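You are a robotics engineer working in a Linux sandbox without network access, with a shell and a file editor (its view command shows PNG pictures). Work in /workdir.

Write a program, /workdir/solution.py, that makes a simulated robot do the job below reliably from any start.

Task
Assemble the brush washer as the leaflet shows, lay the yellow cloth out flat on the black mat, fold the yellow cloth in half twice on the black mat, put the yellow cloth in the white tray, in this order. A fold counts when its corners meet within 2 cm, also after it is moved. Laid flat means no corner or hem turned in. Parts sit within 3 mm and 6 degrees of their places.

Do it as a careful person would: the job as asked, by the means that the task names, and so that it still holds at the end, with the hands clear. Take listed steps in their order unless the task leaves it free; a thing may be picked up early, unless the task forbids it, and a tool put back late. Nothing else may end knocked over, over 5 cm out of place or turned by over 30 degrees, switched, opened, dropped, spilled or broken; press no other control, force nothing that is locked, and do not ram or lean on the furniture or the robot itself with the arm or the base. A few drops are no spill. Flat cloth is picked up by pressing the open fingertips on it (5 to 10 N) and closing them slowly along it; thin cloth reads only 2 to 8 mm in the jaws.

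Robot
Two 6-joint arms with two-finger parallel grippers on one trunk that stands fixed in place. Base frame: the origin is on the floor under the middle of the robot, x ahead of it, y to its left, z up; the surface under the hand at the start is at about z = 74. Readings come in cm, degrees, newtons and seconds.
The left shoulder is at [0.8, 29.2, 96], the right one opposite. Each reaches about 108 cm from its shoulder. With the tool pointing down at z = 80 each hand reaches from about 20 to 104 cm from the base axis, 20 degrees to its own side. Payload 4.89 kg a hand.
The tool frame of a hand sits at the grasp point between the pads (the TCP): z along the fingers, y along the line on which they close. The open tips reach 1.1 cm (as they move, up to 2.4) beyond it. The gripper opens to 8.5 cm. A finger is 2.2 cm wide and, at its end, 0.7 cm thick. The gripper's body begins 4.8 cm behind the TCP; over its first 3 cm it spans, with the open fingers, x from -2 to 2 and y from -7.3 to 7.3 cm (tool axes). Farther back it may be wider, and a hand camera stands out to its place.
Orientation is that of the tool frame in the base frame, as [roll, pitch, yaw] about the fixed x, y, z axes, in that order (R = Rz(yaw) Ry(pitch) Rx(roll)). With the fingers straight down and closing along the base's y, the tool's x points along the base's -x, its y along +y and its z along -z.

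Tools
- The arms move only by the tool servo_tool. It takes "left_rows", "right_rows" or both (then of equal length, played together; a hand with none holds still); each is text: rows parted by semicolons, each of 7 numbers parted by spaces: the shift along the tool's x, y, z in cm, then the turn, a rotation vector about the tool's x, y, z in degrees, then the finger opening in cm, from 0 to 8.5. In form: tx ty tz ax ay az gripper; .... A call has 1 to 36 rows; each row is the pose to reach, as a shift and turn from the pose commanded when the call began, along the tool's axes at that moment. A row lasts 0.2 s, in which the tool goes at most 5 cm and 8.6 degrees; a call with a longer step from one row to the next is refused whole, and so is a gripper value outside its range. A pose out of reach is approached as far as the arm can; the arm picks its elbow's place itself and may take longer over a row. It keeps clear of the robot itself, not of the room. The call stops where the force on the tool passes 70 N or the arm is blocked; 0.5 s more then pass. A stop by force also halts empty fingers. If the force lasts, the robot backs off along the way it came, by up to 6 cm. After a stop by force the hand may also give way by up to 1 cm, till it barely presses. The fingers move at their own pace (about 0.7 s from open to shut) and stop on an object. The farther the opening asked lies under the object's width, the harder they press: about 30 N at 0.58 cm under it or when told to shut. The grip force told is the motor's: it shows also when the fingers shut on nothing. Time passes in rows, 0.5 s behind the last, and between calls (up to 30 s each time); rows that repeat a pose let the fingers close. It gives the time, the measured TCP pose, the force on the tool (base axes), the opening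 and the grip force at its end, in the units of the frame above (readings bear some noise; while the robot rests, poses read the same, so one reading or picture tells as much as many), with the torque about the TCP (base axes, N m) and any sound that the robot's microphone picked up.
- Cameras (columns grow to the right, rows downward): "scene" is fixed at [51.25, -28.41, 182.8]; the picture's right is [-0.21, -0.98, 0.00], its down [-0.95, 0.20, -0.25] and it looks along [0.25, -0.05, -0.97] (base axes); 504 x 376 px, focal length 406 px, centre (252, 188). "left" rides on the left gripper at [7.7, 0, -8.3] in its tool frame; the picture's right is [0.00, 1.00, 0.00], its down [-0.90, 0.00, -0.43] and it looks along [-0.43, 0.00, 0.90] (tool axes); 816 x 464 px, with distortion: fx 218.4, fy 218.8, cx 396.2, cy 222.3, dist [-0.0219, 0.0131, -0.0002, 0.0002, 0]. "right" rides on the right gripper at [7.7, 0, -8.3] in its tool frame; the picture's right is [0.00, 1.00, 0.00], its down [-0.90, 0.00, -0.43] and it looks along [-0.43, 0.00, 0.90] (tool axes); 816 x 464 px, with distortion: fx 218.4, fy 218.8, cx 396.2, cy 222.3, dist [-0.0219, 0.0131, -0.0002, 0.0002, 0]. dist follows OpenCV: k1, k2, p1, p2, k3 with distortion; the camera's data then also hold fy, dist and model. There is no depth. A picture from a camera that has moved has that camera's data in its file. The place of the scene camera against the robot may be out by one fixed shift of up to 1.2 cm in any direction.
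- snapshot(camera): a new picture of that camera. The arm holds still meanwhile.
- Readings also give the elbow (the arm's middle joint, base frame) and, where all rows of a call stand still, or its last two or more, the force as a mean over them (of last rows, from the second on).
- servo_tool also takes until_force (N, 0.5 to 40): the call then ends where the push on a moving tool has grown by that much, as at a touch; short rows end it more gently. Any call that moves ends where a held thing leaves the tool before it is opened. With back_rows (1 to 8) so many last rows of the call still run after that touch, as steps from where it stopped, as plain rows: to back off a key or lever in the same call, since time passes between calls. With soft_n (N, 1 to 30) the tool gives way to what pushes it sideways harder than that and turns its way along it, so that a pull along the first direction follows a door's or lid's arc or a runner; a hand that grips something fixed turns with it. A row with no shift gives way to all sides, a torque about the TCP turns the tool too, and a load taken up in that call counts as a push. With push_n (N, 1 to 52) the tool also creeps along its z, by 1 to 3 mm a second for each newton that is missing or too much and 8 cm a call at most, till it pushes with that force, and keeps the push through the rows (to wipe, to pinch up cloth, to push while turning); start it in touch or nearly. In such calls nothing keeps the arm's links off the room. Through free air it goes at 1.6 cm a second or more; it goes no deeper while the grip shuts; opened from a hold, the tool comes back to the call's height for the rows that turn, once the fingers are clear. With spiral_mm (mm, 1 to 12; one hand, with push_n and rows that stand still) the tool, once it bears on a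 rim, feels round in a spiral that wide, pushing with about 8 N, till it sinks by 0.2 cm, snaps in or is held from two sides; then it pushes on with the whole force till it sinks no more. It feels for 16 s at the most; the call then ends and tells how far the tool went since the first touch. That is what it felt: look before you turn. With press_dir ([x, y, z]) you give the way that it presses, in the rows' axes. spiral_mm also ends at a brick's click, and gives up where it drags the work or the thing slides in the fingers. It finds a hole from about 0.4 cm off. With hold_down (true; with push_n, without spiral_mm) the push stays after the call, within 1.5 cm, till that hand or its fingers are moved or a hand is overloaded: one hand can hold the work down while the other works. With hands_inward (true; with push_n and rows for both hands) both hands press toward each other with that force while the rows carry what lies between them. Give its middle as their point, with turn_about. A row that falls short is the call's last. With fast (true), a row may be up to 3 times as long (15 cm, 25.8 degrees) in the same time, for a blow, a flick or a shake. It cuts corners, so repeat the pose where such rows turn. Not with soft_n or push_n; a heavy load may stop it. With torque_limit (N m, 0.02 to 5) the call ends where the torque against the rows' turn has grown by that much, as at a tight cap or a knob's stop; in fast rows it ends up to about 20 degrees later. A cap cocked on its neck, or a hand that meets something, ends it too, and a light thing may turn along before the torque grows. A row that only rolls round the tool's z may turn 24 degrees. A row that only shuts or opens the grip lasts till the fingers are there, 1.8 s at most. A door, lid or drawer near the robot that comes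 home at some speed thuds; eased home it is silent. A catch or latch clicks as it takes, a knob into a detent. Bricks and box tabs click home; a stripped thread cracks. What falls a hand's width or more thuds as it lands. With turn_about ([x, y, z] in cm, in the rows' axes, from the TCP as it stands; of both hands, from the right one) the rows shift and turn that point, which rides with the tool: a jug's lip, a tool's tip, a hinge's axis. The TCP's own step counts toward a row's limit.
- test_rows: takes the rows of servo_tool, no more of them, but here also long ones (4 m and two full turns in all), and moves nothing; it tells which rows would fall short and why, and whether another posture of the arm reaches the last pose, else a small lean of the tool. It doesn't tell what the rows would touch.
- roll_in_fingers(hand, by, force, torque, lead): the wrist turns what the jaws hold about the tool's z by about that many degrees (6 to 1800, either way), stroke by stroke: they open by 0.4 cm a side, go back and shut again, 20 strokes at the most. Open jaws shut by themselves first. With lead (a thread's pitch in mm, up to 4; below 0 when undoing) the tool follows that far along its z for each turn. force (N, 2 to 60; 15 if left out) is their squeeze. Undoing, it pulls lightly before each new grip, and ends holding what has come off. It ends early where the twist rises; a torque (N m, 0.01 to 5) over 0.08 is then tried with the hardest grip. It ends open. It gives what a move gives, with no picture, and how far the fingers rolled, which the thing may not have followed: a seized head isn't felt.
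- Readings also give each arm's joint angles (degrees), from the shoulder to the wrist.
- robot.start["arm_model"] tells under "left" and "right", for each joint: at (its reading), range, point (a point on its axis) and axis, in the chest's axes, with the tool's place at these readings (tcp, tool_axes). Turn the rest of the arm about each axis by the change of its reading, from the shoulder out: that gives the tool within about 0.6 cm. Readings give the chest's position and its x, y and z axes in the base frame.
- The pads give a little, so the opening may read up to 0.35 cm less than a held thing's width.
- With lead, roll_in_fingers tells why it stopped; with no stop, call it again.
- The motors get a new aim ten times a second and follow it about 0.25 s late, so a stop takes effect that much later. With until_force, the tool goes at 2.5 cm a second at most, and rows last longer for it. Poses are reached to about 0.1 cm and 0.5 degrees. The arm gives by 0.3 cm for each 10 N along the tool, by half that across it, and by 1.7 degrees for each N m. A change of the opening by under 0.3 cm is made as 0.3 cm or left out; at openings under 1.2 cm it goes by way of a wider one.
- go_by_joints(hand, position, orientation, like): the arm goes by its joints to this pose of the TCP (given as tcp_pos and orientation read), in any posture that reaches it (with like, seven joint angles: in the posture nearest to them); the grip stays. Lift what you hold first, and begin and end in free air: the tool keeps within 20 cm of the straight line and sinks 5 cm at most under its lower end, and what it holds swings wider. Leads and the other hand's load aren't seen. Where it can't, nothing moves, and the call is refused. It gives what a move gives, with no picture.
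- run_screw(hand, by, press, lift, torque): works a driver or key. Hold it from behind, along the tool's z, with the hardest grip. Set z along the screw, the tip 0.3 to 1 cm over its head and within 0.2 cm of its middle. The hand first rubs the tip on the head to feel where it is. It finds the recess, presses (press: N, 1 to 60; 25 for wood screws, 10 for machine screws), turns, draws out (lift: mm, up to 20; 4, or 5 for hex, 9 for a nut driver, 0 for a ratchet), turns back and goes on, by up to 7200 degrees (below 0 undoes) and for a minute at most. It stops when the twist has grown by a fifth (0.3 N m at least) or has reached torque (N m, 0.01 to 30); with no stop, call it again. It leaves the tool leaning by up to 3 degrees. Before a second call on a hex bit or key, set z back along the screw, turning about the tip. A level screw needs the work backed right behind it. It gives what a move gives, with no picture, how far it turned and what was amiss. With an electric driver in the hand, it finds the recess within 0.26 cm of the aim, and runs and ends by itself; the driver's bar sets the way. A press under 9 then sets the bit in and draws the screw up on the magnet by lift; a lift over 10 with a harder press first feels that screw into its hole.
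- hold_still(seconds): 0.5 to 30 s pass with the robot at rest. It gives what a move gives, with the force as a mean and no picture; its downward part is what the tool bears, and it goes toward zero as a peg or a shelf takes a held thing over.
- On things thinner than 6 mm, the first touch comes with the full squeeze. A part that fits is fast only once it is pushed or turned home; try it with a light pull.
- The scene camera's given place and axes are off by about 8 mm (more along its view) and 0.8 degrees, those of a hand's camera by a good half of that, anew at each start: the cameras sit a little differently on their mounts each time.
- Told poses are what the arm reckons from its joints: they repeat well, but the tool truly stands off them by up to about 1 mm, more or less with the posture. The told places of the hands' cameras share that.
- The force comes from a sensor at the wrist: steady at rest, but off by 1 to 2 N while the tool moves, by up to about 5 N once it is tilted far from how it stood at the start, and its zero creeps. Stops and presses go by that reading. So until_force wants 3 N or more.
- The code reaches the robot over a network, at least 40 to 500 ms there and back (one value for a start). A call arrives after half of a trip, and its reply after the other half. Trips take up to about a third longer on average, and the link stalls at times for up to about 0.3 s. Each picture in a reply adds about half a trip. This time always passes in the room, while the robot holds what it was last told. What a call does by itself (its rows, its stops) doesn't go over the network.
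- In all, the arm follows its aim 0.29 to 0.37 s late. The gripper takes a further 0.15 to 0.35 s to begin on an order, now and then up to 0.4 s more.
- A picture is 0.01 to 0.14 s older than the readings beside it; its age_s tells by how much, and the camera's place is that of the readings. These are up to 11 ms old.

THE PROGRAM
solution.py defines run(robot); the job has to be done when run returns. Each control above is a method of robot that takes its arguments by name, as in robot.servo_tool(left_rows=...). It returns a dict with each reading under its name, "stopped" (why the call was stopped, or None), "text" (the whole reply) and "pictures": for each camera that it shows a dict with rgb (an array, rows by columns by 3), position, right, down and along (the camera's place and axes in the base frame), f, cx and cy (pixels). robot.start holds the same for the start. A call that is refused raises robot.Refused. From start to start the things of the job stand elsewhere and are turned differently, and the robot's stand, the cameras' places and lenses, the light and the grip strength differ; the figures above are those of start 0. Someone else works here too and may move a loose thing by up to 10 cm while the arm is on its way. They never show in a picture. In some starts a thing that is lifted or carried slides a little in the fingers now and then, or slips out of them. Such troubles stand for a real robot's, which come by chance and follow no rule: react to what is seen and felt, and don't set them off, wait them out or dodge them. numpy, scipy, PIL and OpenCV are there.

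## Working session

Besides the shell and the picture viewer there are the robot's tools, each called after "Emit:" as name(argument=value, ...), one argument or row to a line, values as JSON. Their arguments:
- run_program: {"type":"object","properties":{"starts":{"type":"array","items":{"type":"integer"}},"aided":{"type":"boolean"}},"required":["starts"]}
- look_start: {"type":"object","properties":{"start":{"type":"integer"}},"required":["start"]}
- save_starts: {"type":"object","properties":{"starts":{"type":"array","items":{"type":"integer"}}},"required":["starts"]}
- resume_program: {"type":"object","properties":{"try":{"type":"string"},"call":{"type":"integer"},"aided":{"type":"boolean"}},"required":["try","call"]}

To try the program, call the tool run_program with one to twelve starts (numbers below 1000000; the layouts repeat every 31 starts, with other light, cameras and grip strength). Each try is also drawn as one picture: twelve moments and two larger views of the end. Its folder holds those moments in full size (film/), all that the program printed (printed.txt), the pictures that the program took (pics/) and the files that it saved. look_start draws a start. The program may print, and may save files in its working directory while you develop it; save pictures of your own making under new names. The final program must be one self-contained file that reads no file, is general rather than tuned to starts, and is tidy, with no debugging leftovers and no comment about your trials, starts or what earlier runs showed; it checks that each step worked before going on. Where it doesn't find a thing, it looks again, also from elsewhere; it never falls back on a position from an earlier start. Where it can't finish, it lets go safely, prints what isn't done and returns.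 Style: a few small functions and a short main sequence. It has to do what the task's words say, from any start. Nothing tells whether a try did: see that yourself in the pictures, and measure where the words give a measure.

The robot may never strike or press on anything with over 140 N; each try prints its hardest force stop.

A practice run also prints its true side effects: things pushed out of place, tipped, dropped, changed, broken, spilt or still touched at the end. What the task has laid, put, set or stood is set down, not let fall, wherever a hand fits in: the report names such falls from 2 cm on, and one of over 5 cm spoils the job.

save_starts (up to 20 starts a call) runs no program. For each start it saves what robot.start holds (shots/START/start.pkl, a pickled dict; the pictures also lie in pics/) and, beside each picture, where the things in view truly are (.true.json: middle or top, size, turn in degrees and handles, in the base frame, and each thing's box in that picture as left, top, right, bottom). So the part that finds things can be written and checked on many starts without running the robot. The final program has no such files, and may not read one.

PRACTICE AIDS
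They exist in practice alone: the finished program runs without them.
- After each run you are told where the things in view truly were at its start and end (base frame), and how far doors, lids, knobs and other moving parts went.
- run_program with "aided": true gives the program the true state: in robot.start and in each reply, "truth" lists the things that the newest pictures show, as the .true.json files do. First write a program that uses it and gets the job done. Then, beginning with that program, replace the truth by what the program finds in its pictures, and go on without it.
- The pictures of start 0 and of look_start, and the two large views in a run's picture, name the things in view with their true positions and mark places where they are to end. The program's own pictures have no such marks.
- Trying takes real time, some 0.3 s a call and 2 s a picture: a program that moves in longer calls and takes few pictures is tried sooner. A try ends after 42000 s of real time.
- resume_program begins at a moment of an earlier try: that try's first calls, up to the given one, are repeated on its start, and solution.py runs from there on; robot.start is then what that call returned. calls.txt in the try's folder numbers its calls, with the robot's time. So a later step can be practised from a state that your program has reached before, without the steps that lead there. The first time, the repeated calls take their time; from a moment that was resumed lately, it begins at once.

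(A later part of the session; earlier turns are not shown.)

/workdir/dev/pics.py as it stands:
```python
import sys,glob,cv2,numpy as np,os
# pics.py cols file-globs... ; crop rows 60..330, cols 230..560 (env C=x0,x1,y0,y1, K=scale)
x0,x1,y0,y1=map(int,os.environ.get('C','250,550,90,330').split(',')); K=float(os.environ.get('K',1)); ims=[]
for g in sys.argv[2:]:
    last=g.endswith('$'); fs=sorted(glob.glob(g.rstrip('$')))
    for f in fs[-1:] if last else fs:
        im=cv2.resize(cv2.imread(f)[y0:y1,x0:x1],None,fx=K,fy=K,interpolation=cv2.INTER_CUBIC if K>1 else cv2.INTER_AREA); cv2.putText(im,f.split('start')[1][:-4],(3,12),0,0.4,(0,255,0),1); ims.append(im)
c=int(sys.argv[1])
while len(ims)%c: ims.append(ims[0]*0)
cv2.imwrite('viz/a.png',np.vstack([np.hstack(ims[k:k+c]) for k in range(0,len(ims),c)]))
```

```bash
cd /workdir && for f in runs/029_start{13,14,2,20,24,3,4,6}/log.txt runs/030_start{0,1,19,21,23,30,8,9}/log.txt; do echo "== $f $(grep find_tray $f | tail -1 | cut -d' ' -f4-) $(grep pinch_once $f | tail -1 | cut -d' ' -f5)"; n=$(grep -n find_tray $f | tail -1 | cut -d: -f1); (head -$n $f | grep 'look.*SPREAD' | tail -1; tail -n +$n $f | grep 'SPREAD') | sed -E 's/.*(z \[)/\1/; s/SPREAD/S/'; done
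```

```text
== runs/029_start13/log.txt tray[-0.09  0.08  0.  ] -0.6 t0 w0.65
z [0.1 1.6 0.9 0.1] S 1.8 xy 1.0 x[ 0.2  0.6 -0.4 -0.3] y[ 0.1  0.   0.1 -0.2]
z [0.3 2.1 1.2 0.4] S 2.1 xy 1.2 x[ 0.4 -0.  -0.1 -0.1] y[ 0.2 -0.8  0.4  0.3]
== runs/029_start14/log.txt tray[-0.02 -0.13  0.  ] 0.5 t0 w0.56
z [0.2 1.5 1.6 0.1] S 2.3 xy 1.8 x[ 0.2  0.7 -0.3 -0.7] y[ 0.5  0.5 -0.3 -0.6]
z [0.4 1.9 1.7 0.3] S 2.3 xy 1.7 x[ 0.5  0.3 -0.3 -0.6] y[-0.  -0.8  0.3  0.6]
z [0.4 1.9 1.7 0.3] S 2.3 xy 1.7 x[ 0.5  0.3 -0.3 -0.6] y[-0.  -0.8  0.3  0.6]
== runs/029_start2/log.txt tray[ 0.54 -0.36  0.  ] 0.5 t0 w0.40
z [0.4 1.3 1.2 0.4] S 1.1 xy 0.7 x[-0.   0.2  0.2 -0.5] y[ 0.2 -0.1  0.  -0.2]
z [0.5 1.5 1.4 0.5] S 1.2 xy 0.6 x[ 0.1  0.1 -0.2 -0.1] y[ 0.  -0.3  0.   0.3]
z [0.5 1.5 1.5 0.5] S 1.2 xy 0.6 x[ 0.2  0.1 -0.2 -0.1] y[ 0.1 -0.3 -0.   0.3]
== runs/029_start20/log.txt tray[0.04 0.07 0.  ] -0.4 t0 w0.53
z [0.1 0.4 0.1 0.1] S 1.0 xy 1.0 x[ 0.3  0.  -0.1 -0.4] y[ 0.2  0.3  0.1 -0.5]
z [0.7 1.8 1.2 0.6] S 1.6 xy 1.3 x[ 0.8 -0.4 -0.5  0.2] y[-0.1 -0.2  0.   0.1]
z [0.7 1.8 1.1 0.6] S 1.6 xy 1.3 x[ 0.8 -0.4 -0.5  0.2] y[-0.1 -0.2  0.   0.1]
== runs/029_start24/log.txt tray[ 0.02 -0.31  0.  ] 0.6 t0 w0.65
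z [0.1 1.4 0.6 0.1] S 1.4 xy 0.8 x[ 0.5  0.1 -0.4 -0.2] y[ 0.2  0.1 -0.  -0.2]
z [0.3 1.8 1.  0.3] S 1.7 xy 0.9 x[ 0.2  0.  -0.  -0.2] y[-0.2 -0.5  0.4  0.3]
z [0.3 1.9 1.  0.3] S 1.9 xy 1.0 x[ 0.2  0.1 -0.1 -0.2] y[-0.2 -0.6  0.4  0.3]
== runs/029_start3/log.txt tray[0.03 0.01 0.  ] 0.5 t0 w0.37
z [0.2 1.7 0.2 0.2] S 2.5 xy 2.0 x[ 0.3  0.5 -0.5 -0.2] y[ 0.9 -1.1 -0.2  0.6]
z [0.4 1.9 0.5 0.4] S 2.8 xy 2.3 x[ 1.1 -1.2 -0.7  0.8] y[-0.2 -0.5  0.4  0.2]
z [0.5 1.9 0.5 0.4] S 2.7 xy 2.2 x[ 1.  -1.2 -0.7  0.8] y[-0.1 -0.5  0.4  0.4]
== runs/029_start4/log.txt tray[ 0.02 -0.02  0.  ] -0.1 t0 w0.56
z [0.2 1.9 0.5 0.1] S 2.4 xy 1.5 x[-0.   0.8 -0.1 -0.5] y[ 0.2  0.3  0.  -0.5]
z [0.5 2.1 1.  0.5] S 2.1 xy 1.3 x[ 0.3  0.2 -0.1 -0.3] y[ 0.2 -0.8  0.3  0.4]
== runs/029_start6/log.txt tray[ 0.05 -0.23  0.  ] -0.0 t0 w0.52
z [0.1 1.4 0.5 0.1] S 1.7 xy 1.5 x[ 0.8 -0.2 -0.6 -0.1] y[ 0.4 -0.2 -0.2 -0.1]
z [0.3 1.8 1.2 0.5] S 2.0 xy 1.4 x[ 0.8 -0.5 -0.5  0.1] y[-0.2 -0.4  0.3  0.2]
z [0.3 1.8 1.2 0.5] S 1.9 xy 1.3 x[ 0.8 -0.4 -0.4  0.2] y[-0.2 -0.4  0.3  0.2]
== runs/030_start0/log.txt tray[ 0.16 -0.41  0.  ] 0.4 t0 w0.68
z [0.1 1.7 0.9 0.1] S 1.9 xy 0.9 x[-0.   0.6 -0.2 -0.3] y[ 0.1  0.1  0.  -0.2]
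z [0.3 2.1 1.2 0.5] S 2.1 xy 1.2 x[ 0.   0.2 -0.  -0.2] y[ 0.2 -0.9  0.4  0.2]
z [0.3 2.1 1.2 0.5] S 2.1 xy 1.2 x[ 0.   0.2 -0.  -0.2] y[ 0.2 -0.9  0.4  0.2]
== runs/030_start1/log.txt tray[ 0.02 -0.4   0.  ] 0.0 t0 w0.57
z [0.3 2.2 0.5 0.1] S 2.2 xy 0.7 x[ 0.4  0.2 -0.3 -0.3] y[ 0.1 -0.1  0.  -0.1]
z [0.4 2.4 1.2 0.4] S 2.2 xy 0.9 x[ 0.3 -0.1 -0.1 -0.1] y[ 0.1 -0.6  0.2  0.3]
z [0.5 2.4 1.2 0.5] S 2.1 xy 0.9 x[ 0.3 -0.1 -0.1 -0.1] y[ 0.1 -0.6  0.3  0.3]
== runs/030_start19/log.txt tray[-0.06  0.02  0.  ] 0.4 t0 w0.60
z [0.1 1.4 0.8 0.2] S 1.8 xy 1.3 x[-0.1  0.4  0.  -0.4] y[-0.   0.5  0.2 -0.6]
z [0.3 1.9 1.2 0.6] S 1.8 xy 0.7 x[ 0.2 -0.   0.1 -0.2] y[ 0.2 -0.5  0.   0.2]
z [0.3 1.9 1.2 0.5] S 1.7 xy 0.8 x[ 0.2  0.1  0.1 -0.2] y[ 0.2 -0.5  0.   0.2]
== runs/030_start21/log.txt tray[ 0.04 -0.36  0.  ] 0.0 t0 w0.53
z [0.1 1.6 0.9 0.1] S 1.7 xy 1.2 x[ 0.5  0.2 -0.3 -0.3] y[ 0.5 -0.2 -0.4  0. ]
z [0.3 2.  1.3 0.5] S 2.0 xy 1.1 x[ 0.6 -0.3 -0.5  0.1] y[ 0.  -0.6  0.3  0.3]
z [0.3 2.  1.3 0.5] S 2.0 xy 1.1 x[ 0.6 -0.2 -0.5  0.1] y[ 0.  -0.6  0.2  0.4]
== runs/030_start23/log.txt tray[ 0.11 -0.51  0.  ] 0.0 t0 w0.61
z [0.3 1.6 0.9 0.1] S 1.8 xy 1.3 x[ 0.6 -0.1 -0.3 -0.2] y[ 0.7 -0.3 -0.3 -0.1]
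z [0.4 1.9 1.3 0.3] S 2.1 xy 1.6 x[ 1.  -0.4 -0.6  0.1] y[ 0.  -0.4  0.1  0.2]
z [0.5 2.  1.3 0.3] S 2.1 xy 1.6 x[ 1.  -0.4 -0.6  0.1] y[ 0.  -0.4  0.1  0.2]
== runs/030_start30/log.txt tray[0.1  0.05 0.  ] 0.4 t0 w0.63
z [0.1 2.1 2.  0.2] S 2.2 xy 1.1 x[-0.2  0.4 -0.2 -0.1] y[ 0.4  0.4 -0.  -0.6]
z [0.3 2.4 2.2 0.6] S 2.4 xy 1.2 x[ 0.6  0.1 -0.2 -0.4] y[ 0.4 -0.7  0.3  0.1]
z [0.3 2.4 2.2 0.6] S 2.4 xy 1.2 x[ 0.6  0.1 -0.2 -0.4] y[ 0.4 -0.7  0.3  0.1]
== runs/030_start8/log.txt tray[0.   0.05 0.  ] -0.1 t0 w0.60
z [0.1 1.9 0.4 0.1] S 1.9 xy 0.7 x[ 0.3  0.3 -0.3 -0.3] y[ 0.2 -0.1 -0.1 -0.2]
z [0.3 2.1 1.2 0.6] S 2.1 xy 1.1 x[ 0.6 -0.3 -0.3  0.2] y[ 0.  -0.6  0.2  0.3]
z [0.3 2.1 1.2 0.6] S 2.1 xy 1.1 x[ 0.6 -0.3 -0.3  0.1] y[ 0.1 -0.6  0.2  0.4]
== runs/030_start9/log.txt tray[ 0.31 -0.33  0.  ] -0.4 t0 w0.59
z [0.1 1.7 1.4 0.3] S 2.4 xy 2.1 x[-0.4  0.6 -0.9  0.6] y[ 0.7 -0.3  0.6 -1. ]
z [0.3 1.9 1.6 0.4] S 2.6 xy 2.1 x[ 0.8 -0.5  0.1 -0.6] y[ 0.6 -0.9  0.9 -0.5]
z [0.3 1.9 1.6 0.4] S 2.6 xy 2.1 x[ 0.8 -0.5  0.1 -0.6] y[ 0.7 -0.9  0.9 -0.6]
```

```bash
cd /workdir && C=270,530,40,260 K=1.4 python3 dev/pics.py 4 $(for s in 0 1 19 21 23 30 8 9; do echo "runs/030_start$s/*_look_r.jpg\$"; done) $(for s in 13 14 3 20; do echo "runs/029_start$s/*_look_r.jpg\$"; done)
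```

```text
(no output)
```

View /workdir/viz/a.png

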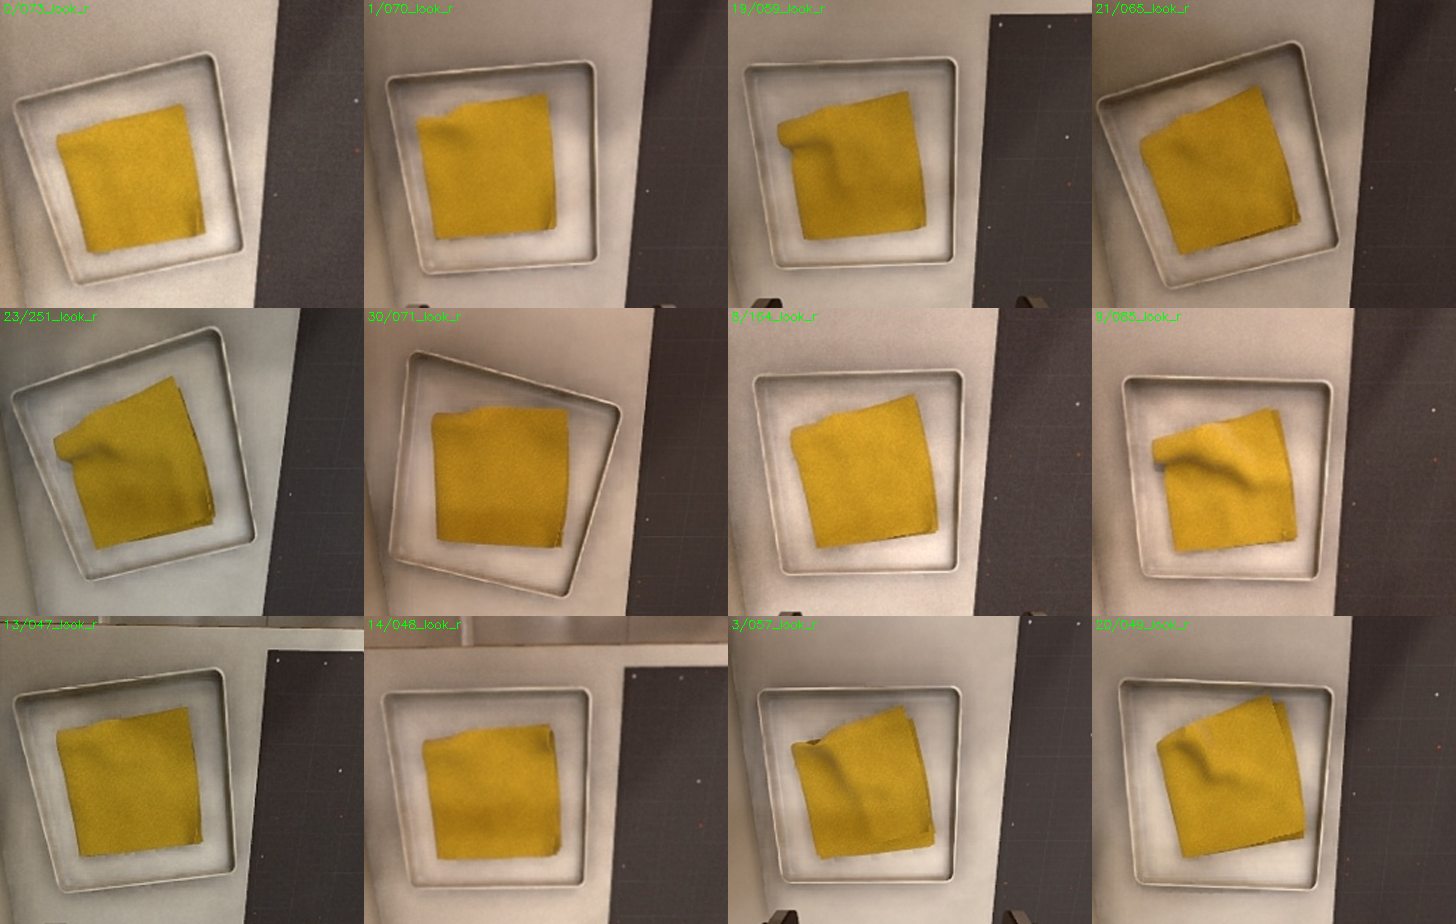

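```bash
cd /workdir && ls runs/032_start54/*.jpg | sed 's/.*\///' | tr '\n' ' ' | cut -c380-900; echo; sed '1,/FIT/d' runs/032_start54/log.txt | sed -n 6,16p | cut -c1-220; C=130,680,0,330 K=0.72 python3 dev/pics.py 4 'runs/032_start54/03[3-9]_look_r.jpg' 'runs/032_start54/04[0-4]_look_r.jpg'
```

```text
 023_look_r.jpg 024_pinch_r.jpg 025_up_r.jpg 026_look_r.jpg 027_pinch_l.jpg 028_up_l.jpg 029_pinch_r.jpg 030_up_r.jpg 031_look_r.jpg 032_look_r.jpg 033_look_r.jpg 034_look_r.jpg 035_look_r.jpg 036_pinch_r.jpg 037_up_r.jpg 038_look_r.jpg 039_look_r.jpg 040_pinch_l.jpg 041_up_l.jpg 042_pinch_r.jpg 043_up_r.jpg 044_look_r.jpg 045_look_r.jpg 046_pinch_l.jpg 047_pinch_r.jpg 048_up_l.jpg 049_up_r.jpg 050_laid_l.jpg 051_laid_r.jpg 052_look_r.jpg 053_pinch_r.jpg 054_up_r.jpg 055_f2_l.jpg 056_ridge_l.jpg 057_laid_l.jpg 058_l

#125 t264 pinch_once r w0.25 c2[ 2.3 -0.6  0.1] (0.17:-0.0)
#132 t285 spread 
#134 t290 look open 0.96 share 0.97 sides [29.8 29.1 28.7 29.9] miss [0.1 0.5 2.3 1.7] true [-0.2  0.8  4.6  2.1] z [0.1 1.1 2.7 1.2] [0 1 2 3]
#139 t302 iron 
#144 t315 iron 
#148 t320 look open 0.98 share 0.92 sides [29.7 26.4 29.  27.5] miss [ 0.   0.1 -0.4  1. ] true [-1.8 -0.9  0.3  1.2] z [0.1 1.1 1.8 0.3] [0 1 2 3]
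#152 t332 unroll 
#156 t338 look open 0.99 share 0.81 z [0.1 1.1 1.2 0.8]
#165 t353 pinch_once r w0.22 c0[ 1.6  1.  -0.7] (-0.02:-0.1)
#170 t360 fetch 
#174 t365 look open 0.88 share 0.82 z [0.1 1.1 1.2 0.8]
```

View /workdir/viz/a.png

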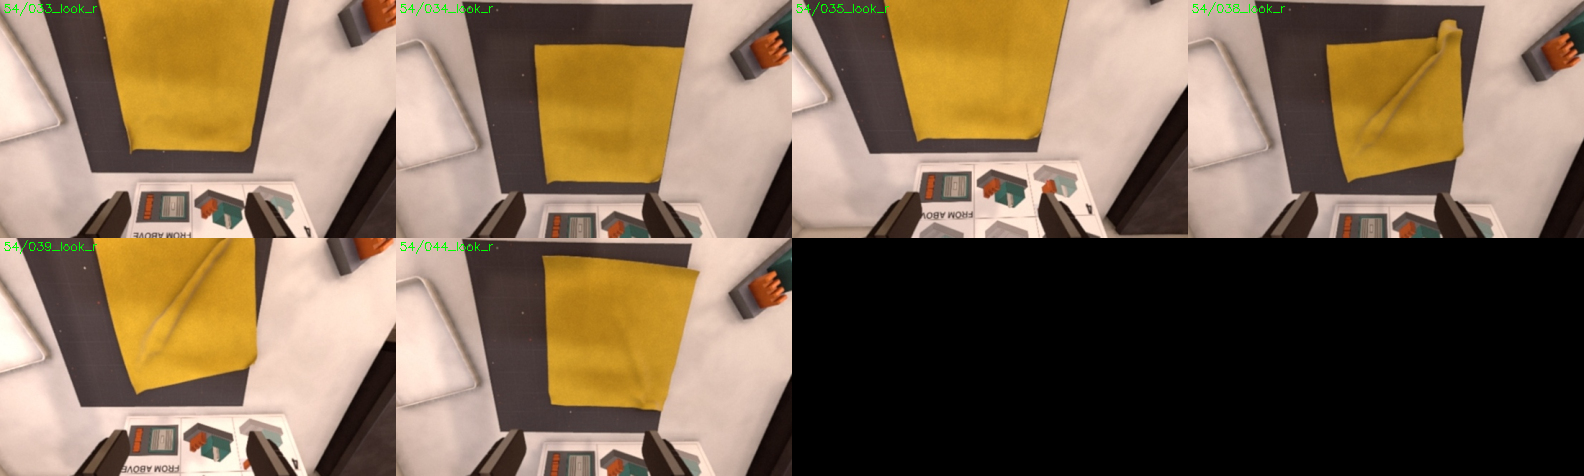

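```bash
cd /workdir && wc -l src/*.py && cat src/60_cloth.py
```

```text
   46 src/00_head.py
  136 src/10_view.py
  169 src/15_rig.py
  174 src/20_parts_vision.py
  304 src/30_assembly.py
   80 src/40_cloth_vision.py
  213 src/50_pinch.py
  282 src/60_cloth.py
   12 src/90_main.py
 1416 total


# ---------------------------------------------------------------- spreading, folding and carrying the cloth

HANG, TIP = 31, 1.35
VEE, GUIDE = 18, 0.3


def inward_at(shape, corner):
    """The heading from a point of the outline into the cloth that lies round it."""
    ring = np.array([unit(heading) for heading in range(0, 360, 4)])
    outline = shape.points[:, :2].astype(np.float32)
    inside = [cv2.pointPolygonTest(outline, (corner + 5 * v)[:2].tolist(), False) > 0 for v in ring]
    return heading_of(ring[inside].sum(0))


def pair(left, right, twists):
    """Both hands with their tips at two points and their wrists apart; the cameras face outward, turned by the twists."""
    axis = heading_of(right - left)
    lean = 1.2 * max(25 - apart(left, right), 0) * unit(axis)
    return {LEFT: Pose(left, axis + 180 - twists[0], lean), RIGHT: Pose(right, axis + twists[1], -lean)}


class Cloth:
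    """The steps with the cloth. It is laid by drawing it up over the table's near edge, which smooths it."""

    def __init__(self, rig, mat):
        self.rig, self.mat = rig, at_height(mat, MAT_Z)
        self.near, self.left = mat[0] - MAT_SIZE[0] / 2, mat[1] + MAT_SIZE[1] / 2
        self.folds, self.layered, self.strokes, self.misses = 0, False, np.zeros(4, int), 0

    def look(self, *places):
        """The cloth's shape, seen from over the first of the places, or else of the table, where it shows."""
        for place in (*places, *(self.mat + offset for offset in ((-3, 2, 0), (-3, -30, 0), (-3, 20, 0)))):
            with contextlib.suppress(Failed):
                shape = self.look_over(place)
                low, high = shape.points.min(0), shape.points.max(0)
                cut_off = high[0] > place[0] + 17 or max(high[1] - place[1], place[1] - low[1]) > 27
                return self.look_over((low + high) / 2 + (1, 0, 0)) if cut_off else shape
        raise Failed('the yellow cloth was not found')

    def look_over(self, place):
        self.rig.travel({LEFT: Pose(self.mat + (-20, 50, 24), 110, opening=4),
                         RIGHT: Pose(at_height(place, MAT_Z) + (7, 0, 25), 180, (-8, 0, 0), 8.5)})
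        return Shape(silhouette(self.rig.look(RIGHT), place, 28, MAT_Z + 0.15 + 0.4 * (self.folds == 2)))

    def by_turns(self, *choices):
        """The first choice, and another one after each miss."""
        return choices[self.misses % len(choices)]

    def check_held(self):
        if min(map(self.rig.width, HANDS)) < SOME_CLOTH - 0.03:
            raise Failed('the cloth slipped out of the fingers')

    def span(self):
        return apart(self.rig.pose(LEFT).tip, self.rig.pose(RIGHT).tip)

    def abreast(self, x, y, z, span, twists):
        left = np.array([self.near + x, y, MAT_Z + z])
        return {hand: sideways(hand, pose, 1.2) for hand, pose in pair(left, left - (0, span, 0), twists).items()}

    def hang(self, y, span):
        """Lift the held edge and swing it round till the cloth hangs from hands that are side by side."""
        left, right = self.rig.pose(LEFT), self.rig.pose(RIGHT)
        axis = heading_of(right.tip - left.tip)
        twists = np.array([wrap(axis + 180 - left.heading), wrap(right.heading - axis)])
        square, ways = 180 * np.round(twists / 180), []
        for share in np.linspace(0, 1, 5):
            tip = at_height(left.tip + (np.array([self.near + 7, y, 0]) - left.tip) * share, MAT_Z + HANG - 14 * (1 - share))
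            ways.append(pair(tip, tip + span * unit(axis + wrap(-90 - axis) * share), twists + (square - twists) * share))
        self.rig.go(*ways, step=3)
        self.check_held()
        return square

    def spread(self, grips):
        """Hang the cloth from two grips, pull its top edge taut and lay it on the mat."""
        rig, inset = self.rig, 0.7 * grips[LEFT].inner
        y, end = self.left - 2.5 - inset, CLOTH + 2.8 - inset
        pinch_pair(rig, grips)
        square = self.hang(y, np.clip(self.span(), 15, CLOTH - 2 * inset - 2))
        rig.go({RIGHT: rig.pose(RIGHT).moved((0, self.span() - 31, 0))}, step=0.4, until_force=3)
        span = self.span() - 0.5
        ways = [(-9, HANG, 0), (-9, 8, 0), (11.5, 4, -30), (end - 3, 2.5, -45), (end, 0.7, -45)]
        rig.go(*(self.abreast(x, y, z, span, square + twist) for x, z, twist in ways), step=2.5)
        let_go(rig, {LEFT: 45, RIGHT: -45}, grips[LEFT].inner + 0.8, push_n=5)

    def fetch(self, shape, point, goal):
        """With the right hand, draw a point of the outline low over the mat to a goal."""
        rig, inward = self.rig, inward_at(shape, point)
        pinch(rig, {RIGHT: Grip(RIGHT, point, inward, 230)})
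        start = rig.pose(RIGHT)
        goal = start.but(tip=at_height(goal, MAT_Z + 0.7))
        rig.go({RIGHT: start.moved(1.2 * UP)}, {RIGHT: goal.moved(2 * UP)}, {RIGHT: goal}, step=2.5)
        let_go(rig, {RIGHT: inward + 180}, 4, push_n=5)

    def open_out(self, shape):
        """Spread the cloth from two neighbouring corners of its outline; where it lies in layers, by the top one."""
        left, right = extreme(shape.points, 125), extreme(shape.points, 235)
        if shape.share > 0.62:
            left, right = shape.tips[[0, 3]]
        elif apart(left, right) < 11:
            right = extreme(shape.points, 70)
        nearest = min(left, right, key=lambda point: point[0])
        if nearest[0] < self.near + 1:
            point = min(shape.points, key=lambda point: apart(point, (self.near + 9, nearest[1])))
            return self.fetch(shape, point, (max(point[0], self.near + 7) + 8, point[1]))
        peel = dict(outer=1.2, inner=5.2, layers=2) if self.layered and shape.share < 0.62 else {}
        if peel and apart(left, right) < 19:
            self.layered = False
            pinch(self.rig, {RIGHT: Grip(RIGHT, left, inward_at(shape, left), 230, **peel)})
            return self.put_down()
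        if not reaches(LEFT, Pose(left + 3 * unit(inward_at(shape, left)) + 2 * UP, 90)):
            return self.fetch(shape, left, (self.near + 6, self.left - 5))
        axis = heading_of(right - left)
        self.spread({LEFT: Grip(LEFT, left, inward_at(shape, left), axis + 180, **peel),
                     RIGHT: Grip(RIGHT, right, inward_at(shape, right), axis + 360, **peel)})
        self.layered, self.strokes = not peel, np.zeros(4, int)

    def smooth(self, shape, corners):
        """Iron corners that are turned in, beginning behind the flap; a tip that stays short is bent down."""
        for k in corners:
            if self.strokes[k] and shape.missing[k] < TIP:
                unroll(self.rig, shape.corners[k], shape.outward[k])
            else:
                way = np.clip(2 * shape.missing[k] + 2.5, 6.5, 12)
                iron(self.rig, shape.corners[k] - way * unit(shape.outward[k]), shape.outward[k])
            self.strokes[k] += 1

    def put_down(self):
        """Draw whatever the hands still hold onto the mat and let go."""
        rig = self.rig
        holding = [hand for hand in HANDS if rig.opening[hand] == 0 and rig.width(hand) > SOME_CLOTH - 0.03]
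        for hand in set(HANDS) - set(holding) if holding else ():
            with contextlib.suppress(Failed):
                rig.travel({hand: PARKED[hand]})
        low = all(rig.pose(hand).tip[2] < MAT_Z + 4 and rig.pose(hand).tip[0] > self.near for hand in holding)
        if len(holding) == 1 or not low:
            span = self.span() if len(holding) == 2 else 25
            y = self.left - (-8 if LEFT not in holding else 5 if RIGHT in holding else 12)
            end = 28 if LEFT in holding else 35
            lifted = {hand: rig.pose(hand).but(tip=at_height(rig.pose(hand).tip, MAT_Z + HANG)) for hand in holding}
            lefts = [np.array([self.near + x, y, MAT_Z + z]) for x, z in ((-7, HANG), (-7, 8), (end - 1, 3), (end, 1))]
            for way in [lifted] + [pair(left, left - (0, span, 0), (0, 0)) for left in lefts]:
                with contextlib.suppress(Failed):
                    rig.go({hand: way[hand] for hand in holding}, step=2.5)
        for hand in holding:
            with contextlib.suppress(Failed):
                let_go(rig, {hand: 0}, 4)

    def fold(self, y):
        """Lift the cloth by both ends of its middle line, so that it hangs doubled, and lay it down like that."""
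        rig = self.rig
        held = {hand: rig.pose(hand) for hand in HANDS}
        start = held[LEFT].tip
        turn = wrap(-90 - heading_of(held[RIGHT].tip - start))

        def hands(left, share=1):
            swing = spin(share * turn)
            return {hand: Pose(left + swing.apply(pose.tip - start) * (0.99, 0.99, 0), pose.heading + share * turn,
                               swing.apply(pose.lean)) for hand, pose in held.items()}

        ways = [np.array([self.near + x, y, MAT_Z + z]) for x, z in ((-7, 17), (-7, 6), (8, 4), (14, 2), (15, 1))]
        top = at_height(start, ways[0][2])
        rig.go(*(hands(top + (ways[0] - top) * share ** 2, share) for share in (0, 0.25, 0.5, 0.75)), *map(hands, ways), step=2.2)
        self.check_held()
        let_go(rig, {LEFT: 0, RIGHT: 0}, 3.5)
        self.folds += 1

    def first_fold(self, shape):
        left, right = (shape.corners[[0, 1]] + shape.corners[[3, 2]]) / 2
        axis = heading_of(right - left)
        inset = self.by_turns(1.5, 1.9, 1.2)
        pinch_layers(self.rig, {LEFT: Ridge(LEFT, left, axis, 90, inset), RIGHT: Ridge(RIGHT, right, axis + 180, 270, inset)},
                     SOME_CLOTH)
        self.fold(self.left - 3)

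    def raise_ridge(self, fold, hem):
        """Draw the pinched strip on till a ridge rises across it; the left fingers keep its crest in the middle."""
        rig, ahead = self.rig, unit(hem.inward)
        rig.travel({LEFT: hem.pose(4).backed(6)})
        for way, step in ((0.4, 1.2), (1.8, 0.4)):
            for grip in (hem, fold):
                grip.set_at(grip.point + way * ahead)
            rig.go({LEFT: hem.pose(4, GUIDE).moved(0.4 * ahead), RIGHT: fold.pose(0, 1.1)}, step=step, settle=1)
        rig.go({LEFT: hem.pose(4).backed(6).moved(ahead)})
        for _ in range(6):
            point, slack = hem_of(rig.look(LEFT), hem.point, hem.inward)
            hem.set_at(point)
            if slack > 2.8:
                return
            fold.set_at(fold.point + 0.5 * ahead)
            rig.go({RIGHT: fold.pose(0, 1.1)}, settle=1)

    def second_fold(self, shape):
        """Take the strip by the middle of its fold and, at the hems, by the ridge that runs out from there."""
        rig, (near, far) = self.rig, (shape.corners[[0, 3]] + shape.corners[[1, 2]]) / 2
        axis = heading_of(far - near)
        fold = Ridge(RIGHT, far, axis + 180, 180, self.by_turns(1.1, 0.8, 1.5), 2, VEE)
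        hem = Ridge(LEFT, near, axis, 180, 1.5, 2, VEE)
        pinch_layers(rig, {RIGHT: fold}, ALL_LAYERS)
        self.raise_ridge(fold, hem)
        rig.go({LEFT: hem.pose(6.5, 3)}, {LEFT: hem.pose(6.5, 0.5)}, step=1)
        rig.play({LEFT: [hem.pose(opening, 0.5) for opening in (*np.linspace(5.8, 1.2, 8), 0, 0, 0)]})
        if not ALL_LAYERS < rig.width(LEFT) < 0.7:
            unpinch(rig, {LEFT: hem, RIGHT: fold})
            raise Failed('the fingers did not catch both hems in one crease')
        self.fold(self.left - 5)
        self.neaten(self.look())

    def neaten(self, shape):
        """Square the stack of corners and press it down."""
        if shape.is_folded(2, leeway=2):
            tap(self.rig, shape.beside(0, 3, shape.turn + 180), shape.turn + 180, 2.0)
            shape = self.look()
            pat(self.rig, shape.tips[0], shape.outward[0])

    def find_tray(self):
        middle = self.mat + (0, -36, 0)
        views = [self.rig.look_from(RIGHT, middle + offset, heading)
                 for offset, heading in (((6, 3, 24), 180), ((-3, 3, 24), 100), ((-8, 3, 24), 20))]
        confidence, position, rotation = find_part(TRAY, views, middle[:2] - (16, 10), middle[:2] + (16, 12))
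        if confidence < 0.65:
            raise Failed('the white tray was not found')
        return position, wrap(heading_of(rotation.apply(unit(0))), 90)

    def stow(self, shape):
        """Gather the closed end of the second fold, which holds all layers, and tow the packet into the tray."""
        rig, (tray, turn) = self.rig, self.find_tray()
        grip = Edge(RIGHT, shape.beside(2, 1, shape.turn - 90), shape.turn + 90, 180, inner=4.4, layers=4)
        pinch_layers(rig, {RIGHT: grip}, ALL_LAYERS if self.misses < 2 else SOME_CLOTH)
        now, middle, ways = rig.pose(RIGHT), shape.corners.mean(0), []
        first = heading_of(now.tip - middle)
        last = first - shape.turn + turn - 90
        end = tray + apart(now.tip, middle) * unit(last)
        frame = np.array([now.tip, now.tip + 12 * unit(first), end - 30 * unit(last - 5), end])
        for t in np.linspace(0, 1, 25)[1:]:
            place = np.array([(1 - t) ** 3, 3 * t * (1 - t) ** 2, 3 * t ** 2 * (1 - t), t ** 3]) @ frame
            heading = heading_of(place - middle)
            middle = place - 7 * unit(heading)
            z = MAT_Z + np.interp(apart(place, end), (0, 2, 8, 20, 40), (1.2, 2, 4, 5, 3))
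            lean = 2.2 * max(self.mat[1] - 34 - place[1], 0) * unit(-90)
            ways.append({RIGHT: Pose(at_height(place, z), now.heading + heading - first, lean)})
        rig.go(*ways, step=2)
        let_go(rig, {RIGHT: grip.inward + 180 + heading - first}, grip.inner + 0.5)
        shape = self.look(tray + (-3, 5, 0))
        if abs(spin(-turn).apply(shape.points - tray)[:, :2]).max() > 13 or not shape.is_folded(2, leeway=2):
            self.folds, self.layered = 0, True
            raise Failed('the cloth does not lie folded in the tray')
        with contextlib.suppress(Failed):
            pat(rig, shape.tips[3], shape.outward[3])

    def next_step(self):
        """Look at the cloth and do what it needs next; returns whether it is in the tray."""
        shape = self.look()
        if self.folds and not shape.is_folded(self.folds):
            print('The fold is not neat; the cloth is opened again.')
            self.folds, self.layered = 0, True
        turned_in = np.flatnonzero((shape.missing > 0.55) & (self.strokes < 2 + (shape.missing < TIP)))
        if self.folds == 2:
            self.stow(shape)
            return True
        if self.folds == 1:
            self.second_fold(shape)
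        elif shape.share > 0.9 and len(turned_in):
            self.smooth(shape, turned_in)
        elif shape.is_whole() and shape.missing.max() < 1.5:
            self.first_fold(shape)
        else:
            self.open_out(shape)
        return False

    def fold_and_stow(self):
        for _ in range(40):
            try:
                if self.next_step():
                    return
                self.misses = 0
            except Failed as problem:
                print('Trying again:', problem)
                self.misses += 1
                self.put_down()
        raise Failed(f'the cloth is not {("laid flat and folded", "folded twice", "in the tray")[self.folds]}')
```

```bash
cd /workdir && cat src/50_pinch.py src/90_main.py && cat dev/r9.py
```

```text
# ---------------------------------------------------------------- pinching the cloth

FINGERTIP = 0.7
SOME_CLOTH, ALL_LAYERS = 0.12, 0.3


def shortfall(opening):
    """How far short of their shut length the fingers end at an opening."""
    return 0.027 * max(opening - 2.6, 0) * (opening - 0.4)


def sideways(hand, pose, spare=0):
    """The pose leaned as far as the reach asks, but only so that both fingertips stay level."""
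    return suited(hand, pose, pose.heading + 180 * (unit(pose.heading) @ (pose.tip - SHOULDER[hand]) < 0), spare)


def camera_side(hand, place, closing, wish):
    """Of the two headings that close the fingers along a line, the one nearer to the wish that the wrist allows."""
    poses = [suited(hand, Pose(place, closing + turn)) for turn in (90, -90)]
    return min(poses, key=lambda pose: (abs(arm_at(hand, pose)[1]) > 165, abs(pose.heading - wish))).heading


class Grip:
    """Two fingertips set down `outer` and `inner` cm in from a corner; the inner one stays put.

    An outer finger that starts beside the cloth stands lower, on the mat, and so pushes all layers up.
    With both fingers on the cloth, only the top layer comes.
    """
    window = 1.8

    def __init__(self, hand, point, inward, wish, outer=-1, inner=3.2, layers=1, turn=0, lean=0):
        self.hand, self.inward, self.closing, self.least_lean = hand, inward, inward + turn, lean * unit(inward)
        self.inner, self.opening, self.layers = inner, inner - outer, layers
        self.rise = self.step = (0.11 + 0.06 * layers) * (outer < 0)
        self.camera = camera_side(hand, point, self.closing, wish)
        self.set_at(point)

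    def set_at(self, point):
        self.point = point
        self.lean = sideways(self.hand, Pose(self.middle(0) + 2 * UP, self.camera, self.least_lean)).lean

    def middle(self, opening):
        return self.point + unit(self.inward) * (self.inner - opening / 2)

    def pose(self, opening, height=0):
        slope = self.rise / (max(opening, 2) + FINGERTIP)
        z = MAT_Z + self.layers * LAYER - slope * (opening + FINGERTIP) / 2 - shortfall(opening) + height
        return Pose(at_height(self.middle(max(opening, 0.4)), z), self.camera,
                    self.lean + np.degrees(slope) * unit(self.closing), opening)

    def aim(self, view):
        """Correct the grip's point from a close view."""
        points = silhouette(view, self.point, 8, MAT_Z + 0.7 * self.layers * LAYER)
        along, across = (abs((points - self.point) @ unit(self.inward + turn)) for turn in (0, 90))
        points = points[(along < 2.5) & (across < self.window)]
        if not len(points):
            raise Failed('the cloth has moved')
        self.set_at(extreme(points, self.inward + 180))
        self.rise = self.step


class Edge(Grip):
    """A grip that is set on an edge instead of a corner."""
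    window = 0.3


class Ridge(Edge):
    """Both fingertips close along an edge onto a point of it, raising a ridge across all layers of the cloth."""

    def __init__(self, hand, point, inward, wish, inset, layers=1, lean=0):
        self.inset = inset
        super().__init__(hand, point, inward, wish, 0, 4, layers, turn=90, lean=lean)

    def middle(self, opening):
        return self.point + self.inset * unit(self.inward)


def stroke(rig, grips, openings):
    """Press on the cloth and go through the openings; returns why it was stopped, if it was."""
    rows = {}
    for hand, grip in grips.items():
        height = rig.pose(hand).tip[2] - grip.pose(rig.width(hand)).tip[2]
        rows[hand] = [grip.pose(opening, height) for opening in openings]
    return rig.play(rows, push_n=8)


def load_on(rig, grip, unloaded):
    """Which fingertip bears the press: from -1 for the outer one alone to 1 for the inner one alone."""
    force, moment = rig.wrench(grip.hand) - unloaded
    along, across = unit(grip.closing), unit(grip.closing + 90)
    offset = -(100 * moment @ across + FINGER * force @ along) / max(force[2], 3)
    return np.clip(2 * offset / (grip.opening + FINGERTIP), -1, 1)


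def press(rig, grips, opening):
    """Set the open fingertips down, and tip the tools till both fingers bear."""
    rig.go({hand: grip.pose(opening, 1.0) for hand, grip in grips.items()}, settle=4)
    unloaded = {hand: rig.wrench(hand) for hand in grips}
    stroke(rig, grips, [opening] * 4)
    for change in (0.12, 0.09, 0.06, 0.03):
        stroke(rig, grips, [opening] * 3)
        loads = {grip: load_on(rig, grip, unloaded[hand]) for hand, grip in grips.items()}
        if max(map(abs, loads.values())) < 0.55:
            return
        for grip, load in loads.items():
            grip.rise = min(grip.rise + change * load, grip.step + 0.2)


def pinch_once(rig, grips):
    """Press the open fingertips on the cloth, close them slowly along it, and lift a little."""
    opening = max(grip.opening for grip in grips.values())
    rig.travel({hand: grip.pose(opening).backed(6) for hand, grip in grips.items()})
    for hand, grip in grips.items():
        grip.aim(rig.look(hand))
    press(rig, grips, opening)
    for _ in range(3):
        if not stroke(rig, grips, [*np.arange(min(map(rig.width, grips)) - 0.4, 1.15, -0.4), 0, 0, 0]):
            break
    for _ in range(3):
        if not rig.play({hand: [grip.pose(0, height) for height in (0.7, 1.5)] for hand, grip in grips.items()}):
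            break


def pinch(rig, grips):
    for _ in range(3):
        pinch_once(rig, grips)
        grips = {hand: grip for hand, grip in grips.items() if not SOME_CLOTH < rig.width(hand) < 1.5}
        if not grips:
            return
        let_go(rig, {hand: grip.closing + 180 for hand, grip in grips.items()}, 4)
    raise Failed('the cloth could not be pinched up')


def unpinch(rig, grips):
    """Set the grips down and stroke what they hold flat again."""
    rig.go({hand: grip.pose(0, 0.4) for hand, grip in grips.items()})
    stroke(rig, grips, [0] * 4)
    stroke(rig, grips, np.arange(1.3, 5, 0.4))
    rig.go({hand: grip.pose(5).backed(6) for hand, grip in grips.items()})


def pinch_layers(rig, grips, least):
    """Pinch up the cloth, and undo it if a grip reads thinner than it should."""
    pinch_once(rig, grips)
    if not all(least < rig.width(hand) < 1.5 for hand in grips):
        unpinch(rig, grips)
        raise Failed('the fingers did not catch every layer')


def pinch_pair(rig, grips):
    """Pinch with both hands: at once if they have room, else the nearer first, which then leans aside."""
    if apart(grips[LEFT].point, grips[RIGHT].point) > 26:
        return pinch(rig, grips)
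    first, second = sorted(HANDS, key=lambda hand: grips[hand].point[0])
    rig.travel({second: PARKED[second]})
    pinch(rig, {first: grips[first]})
    rig.go({first: rig.pose(first).but(lean=24 * unit(heading_of(grips[second].point - grips[first].point)))})
    pinch(rig, {second: grips[second]})


def let_go(rig, outward, widest, **push):
    """Move each outer finger outward while the inner one stays, then lift; a push strokes the cloth flat."""
    if push:
        rig.play({hand: [rig.pose(hand)] * 2 for hand in outward}, **push)
    rows = {}
    for hand, heading in outward.items():
        now, width = rig.pose(hand), max(rig.width(hand), 0.3)
        _, side, down = now.rotation.as_matrix().T
        side = side * np.sign(side @ unit(heading))
        rows[hand] = [now.moved(side * (opening - width) / 2 + down * shortfall(opening)).but(opening=opening)
                      for opening in np.linspace(1.3, widest, int(2 * widest) - 1)]
    rig.play(rows, **push)
    rig.go(*({hand: rig.pose(hand).moved(z * UP) for hand in outward} for z in (0.3, 6)), step=2)


def poise(rig, place, height, line, opening=0.0, bias=0.0):
    """Bring the right hand over a place, its fingers one behind the other along a line; returns its pose."""
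    pose = Pose(at_height(place, MAT_Z + height), camera_side(RIGHT, place, line, 180), bias * unit(line), opening)
    rig.travel({RIGHT: sideways(RIGHT, pose, 3)})
    return rig.pose(RIGHT)


def iron(rig, start, outward):
    """Hold the cloth down with one finger and stroke it flat with the other, which is set a little higher."""
    pose = poise(rig, start, 1.4, outward, 1.3, 2.6)
    rig.play({RIGHT: [pose] * 4}, push_n=5)
    let_go(rig, {RIGHT: outward}, 8.3, push_n=5)


def unroll(rig, corner, outward):
    """Flatten a corner that is bent down: press on the bend, and draw it inward while the mat holds the tip."""
    out = unit(outward)
    pose = poise(rig, corner - 1.3 * out, 2.4, outward)
    rig.go({RIGHT: pose.moved(-0.8 * UP)}, {RIGHT: pose.moved(-2 * UP - 1.2 * out)}, step=0.2)
    rig.play({RIGHT: [rig.pose(RIGHT).moved(max(way, 0) * out) for way in np.linspace(-1, 1, 9)]}, push_n=5)
    rig.go({RIGHT: rig.pose(RIGHT).moved(4 * UP)}, step=1)


def pat(rig, corner, outward):
    """Press a raised corner down."""
    pose = poise(rig, corner - 1.4 * unit(outward), 3, outward)
    rig.play({RIGHT: [pose] * 16}, push_n=5)
    rig.go({RIGHT: rig.pose(RIGHT).moved(4 * UP)}, step=1)


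def tap(rig, point, outward, depth):
    """Push the shut fingers along the mat against an edge, so that the layers that stand out slide in."""
    pose = poise(rig, point + 2.2 * unit(outward), 0.6, outward)
    rig.go({RIGHT: pose.moved(-1.2 * UP)}, step=0.15, until_force=3)
    pose = rig.pose(RIGHT).moved(0.1 * UP)
    rig.go(*({RIGHT: pose.moved(-way * unit(outward))} for way in (0, 1.5 + depth, 1.5 + depth, 0)), step=0.4)


def run(robot):
    rig = Rig(robot)
    try:
        mat, views = survey(rig)
        Washer(rig, mat, views).assemble()
        Cloth(rig, mat).fold_and_stow()
    except Failed as problem:
        print('The job is not done:', problem)
    with contextlib.suppress(Failed):
        rig.travel(PARKED)
def arch(rig, corner, outward, by, outer=0.75, inner=3.9, back=True):
    grip = Grip(RIGHT, corner, outward + 180, 180, outer, inner); o = grip.opening
    rig.travel({RIGHT: grip.pose(o, 3)})
    press(rig, {RIGHT: grip}, o)
    stroke(rig, {RIGHT: grip}, [*np.linspace(o, o - by, int(by / 0.39) + 1)[1:], o - by, o - by]); snap(rig, [RIGHT], 'arch'); w = rig.width(RIGHT); mid = near_c(rig, RIGHT)
    if back: stroke(rig, {RIGHT: grip}, [*np.linspace(o - by, o, int(by / 0.39) + 1)[1:], o, o])
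    rig.go({RIGHT: rig.pose(RIGHT).moved(4 * UP)}, step=1); snap(rig, [RIGHT], 'after')
    print('#%d arch by %.1f w %.2f mid %s ->' % (SPY.n, by, w, mid), cstate(), (CC() - C0)[:, :2].round(1).tolist())
def run(robot):
    global C0
    s, rig, c = resumed(robot)
    shape = c.look(); C0 = CC()
    for by in (0.4, 0.8, 1.3): arch(rig, shape.corners[1], shape.outward[1], by)
    arch(rig, shape.corners[2], shape.outward[2], 0.8)
    shape = c.look()
```

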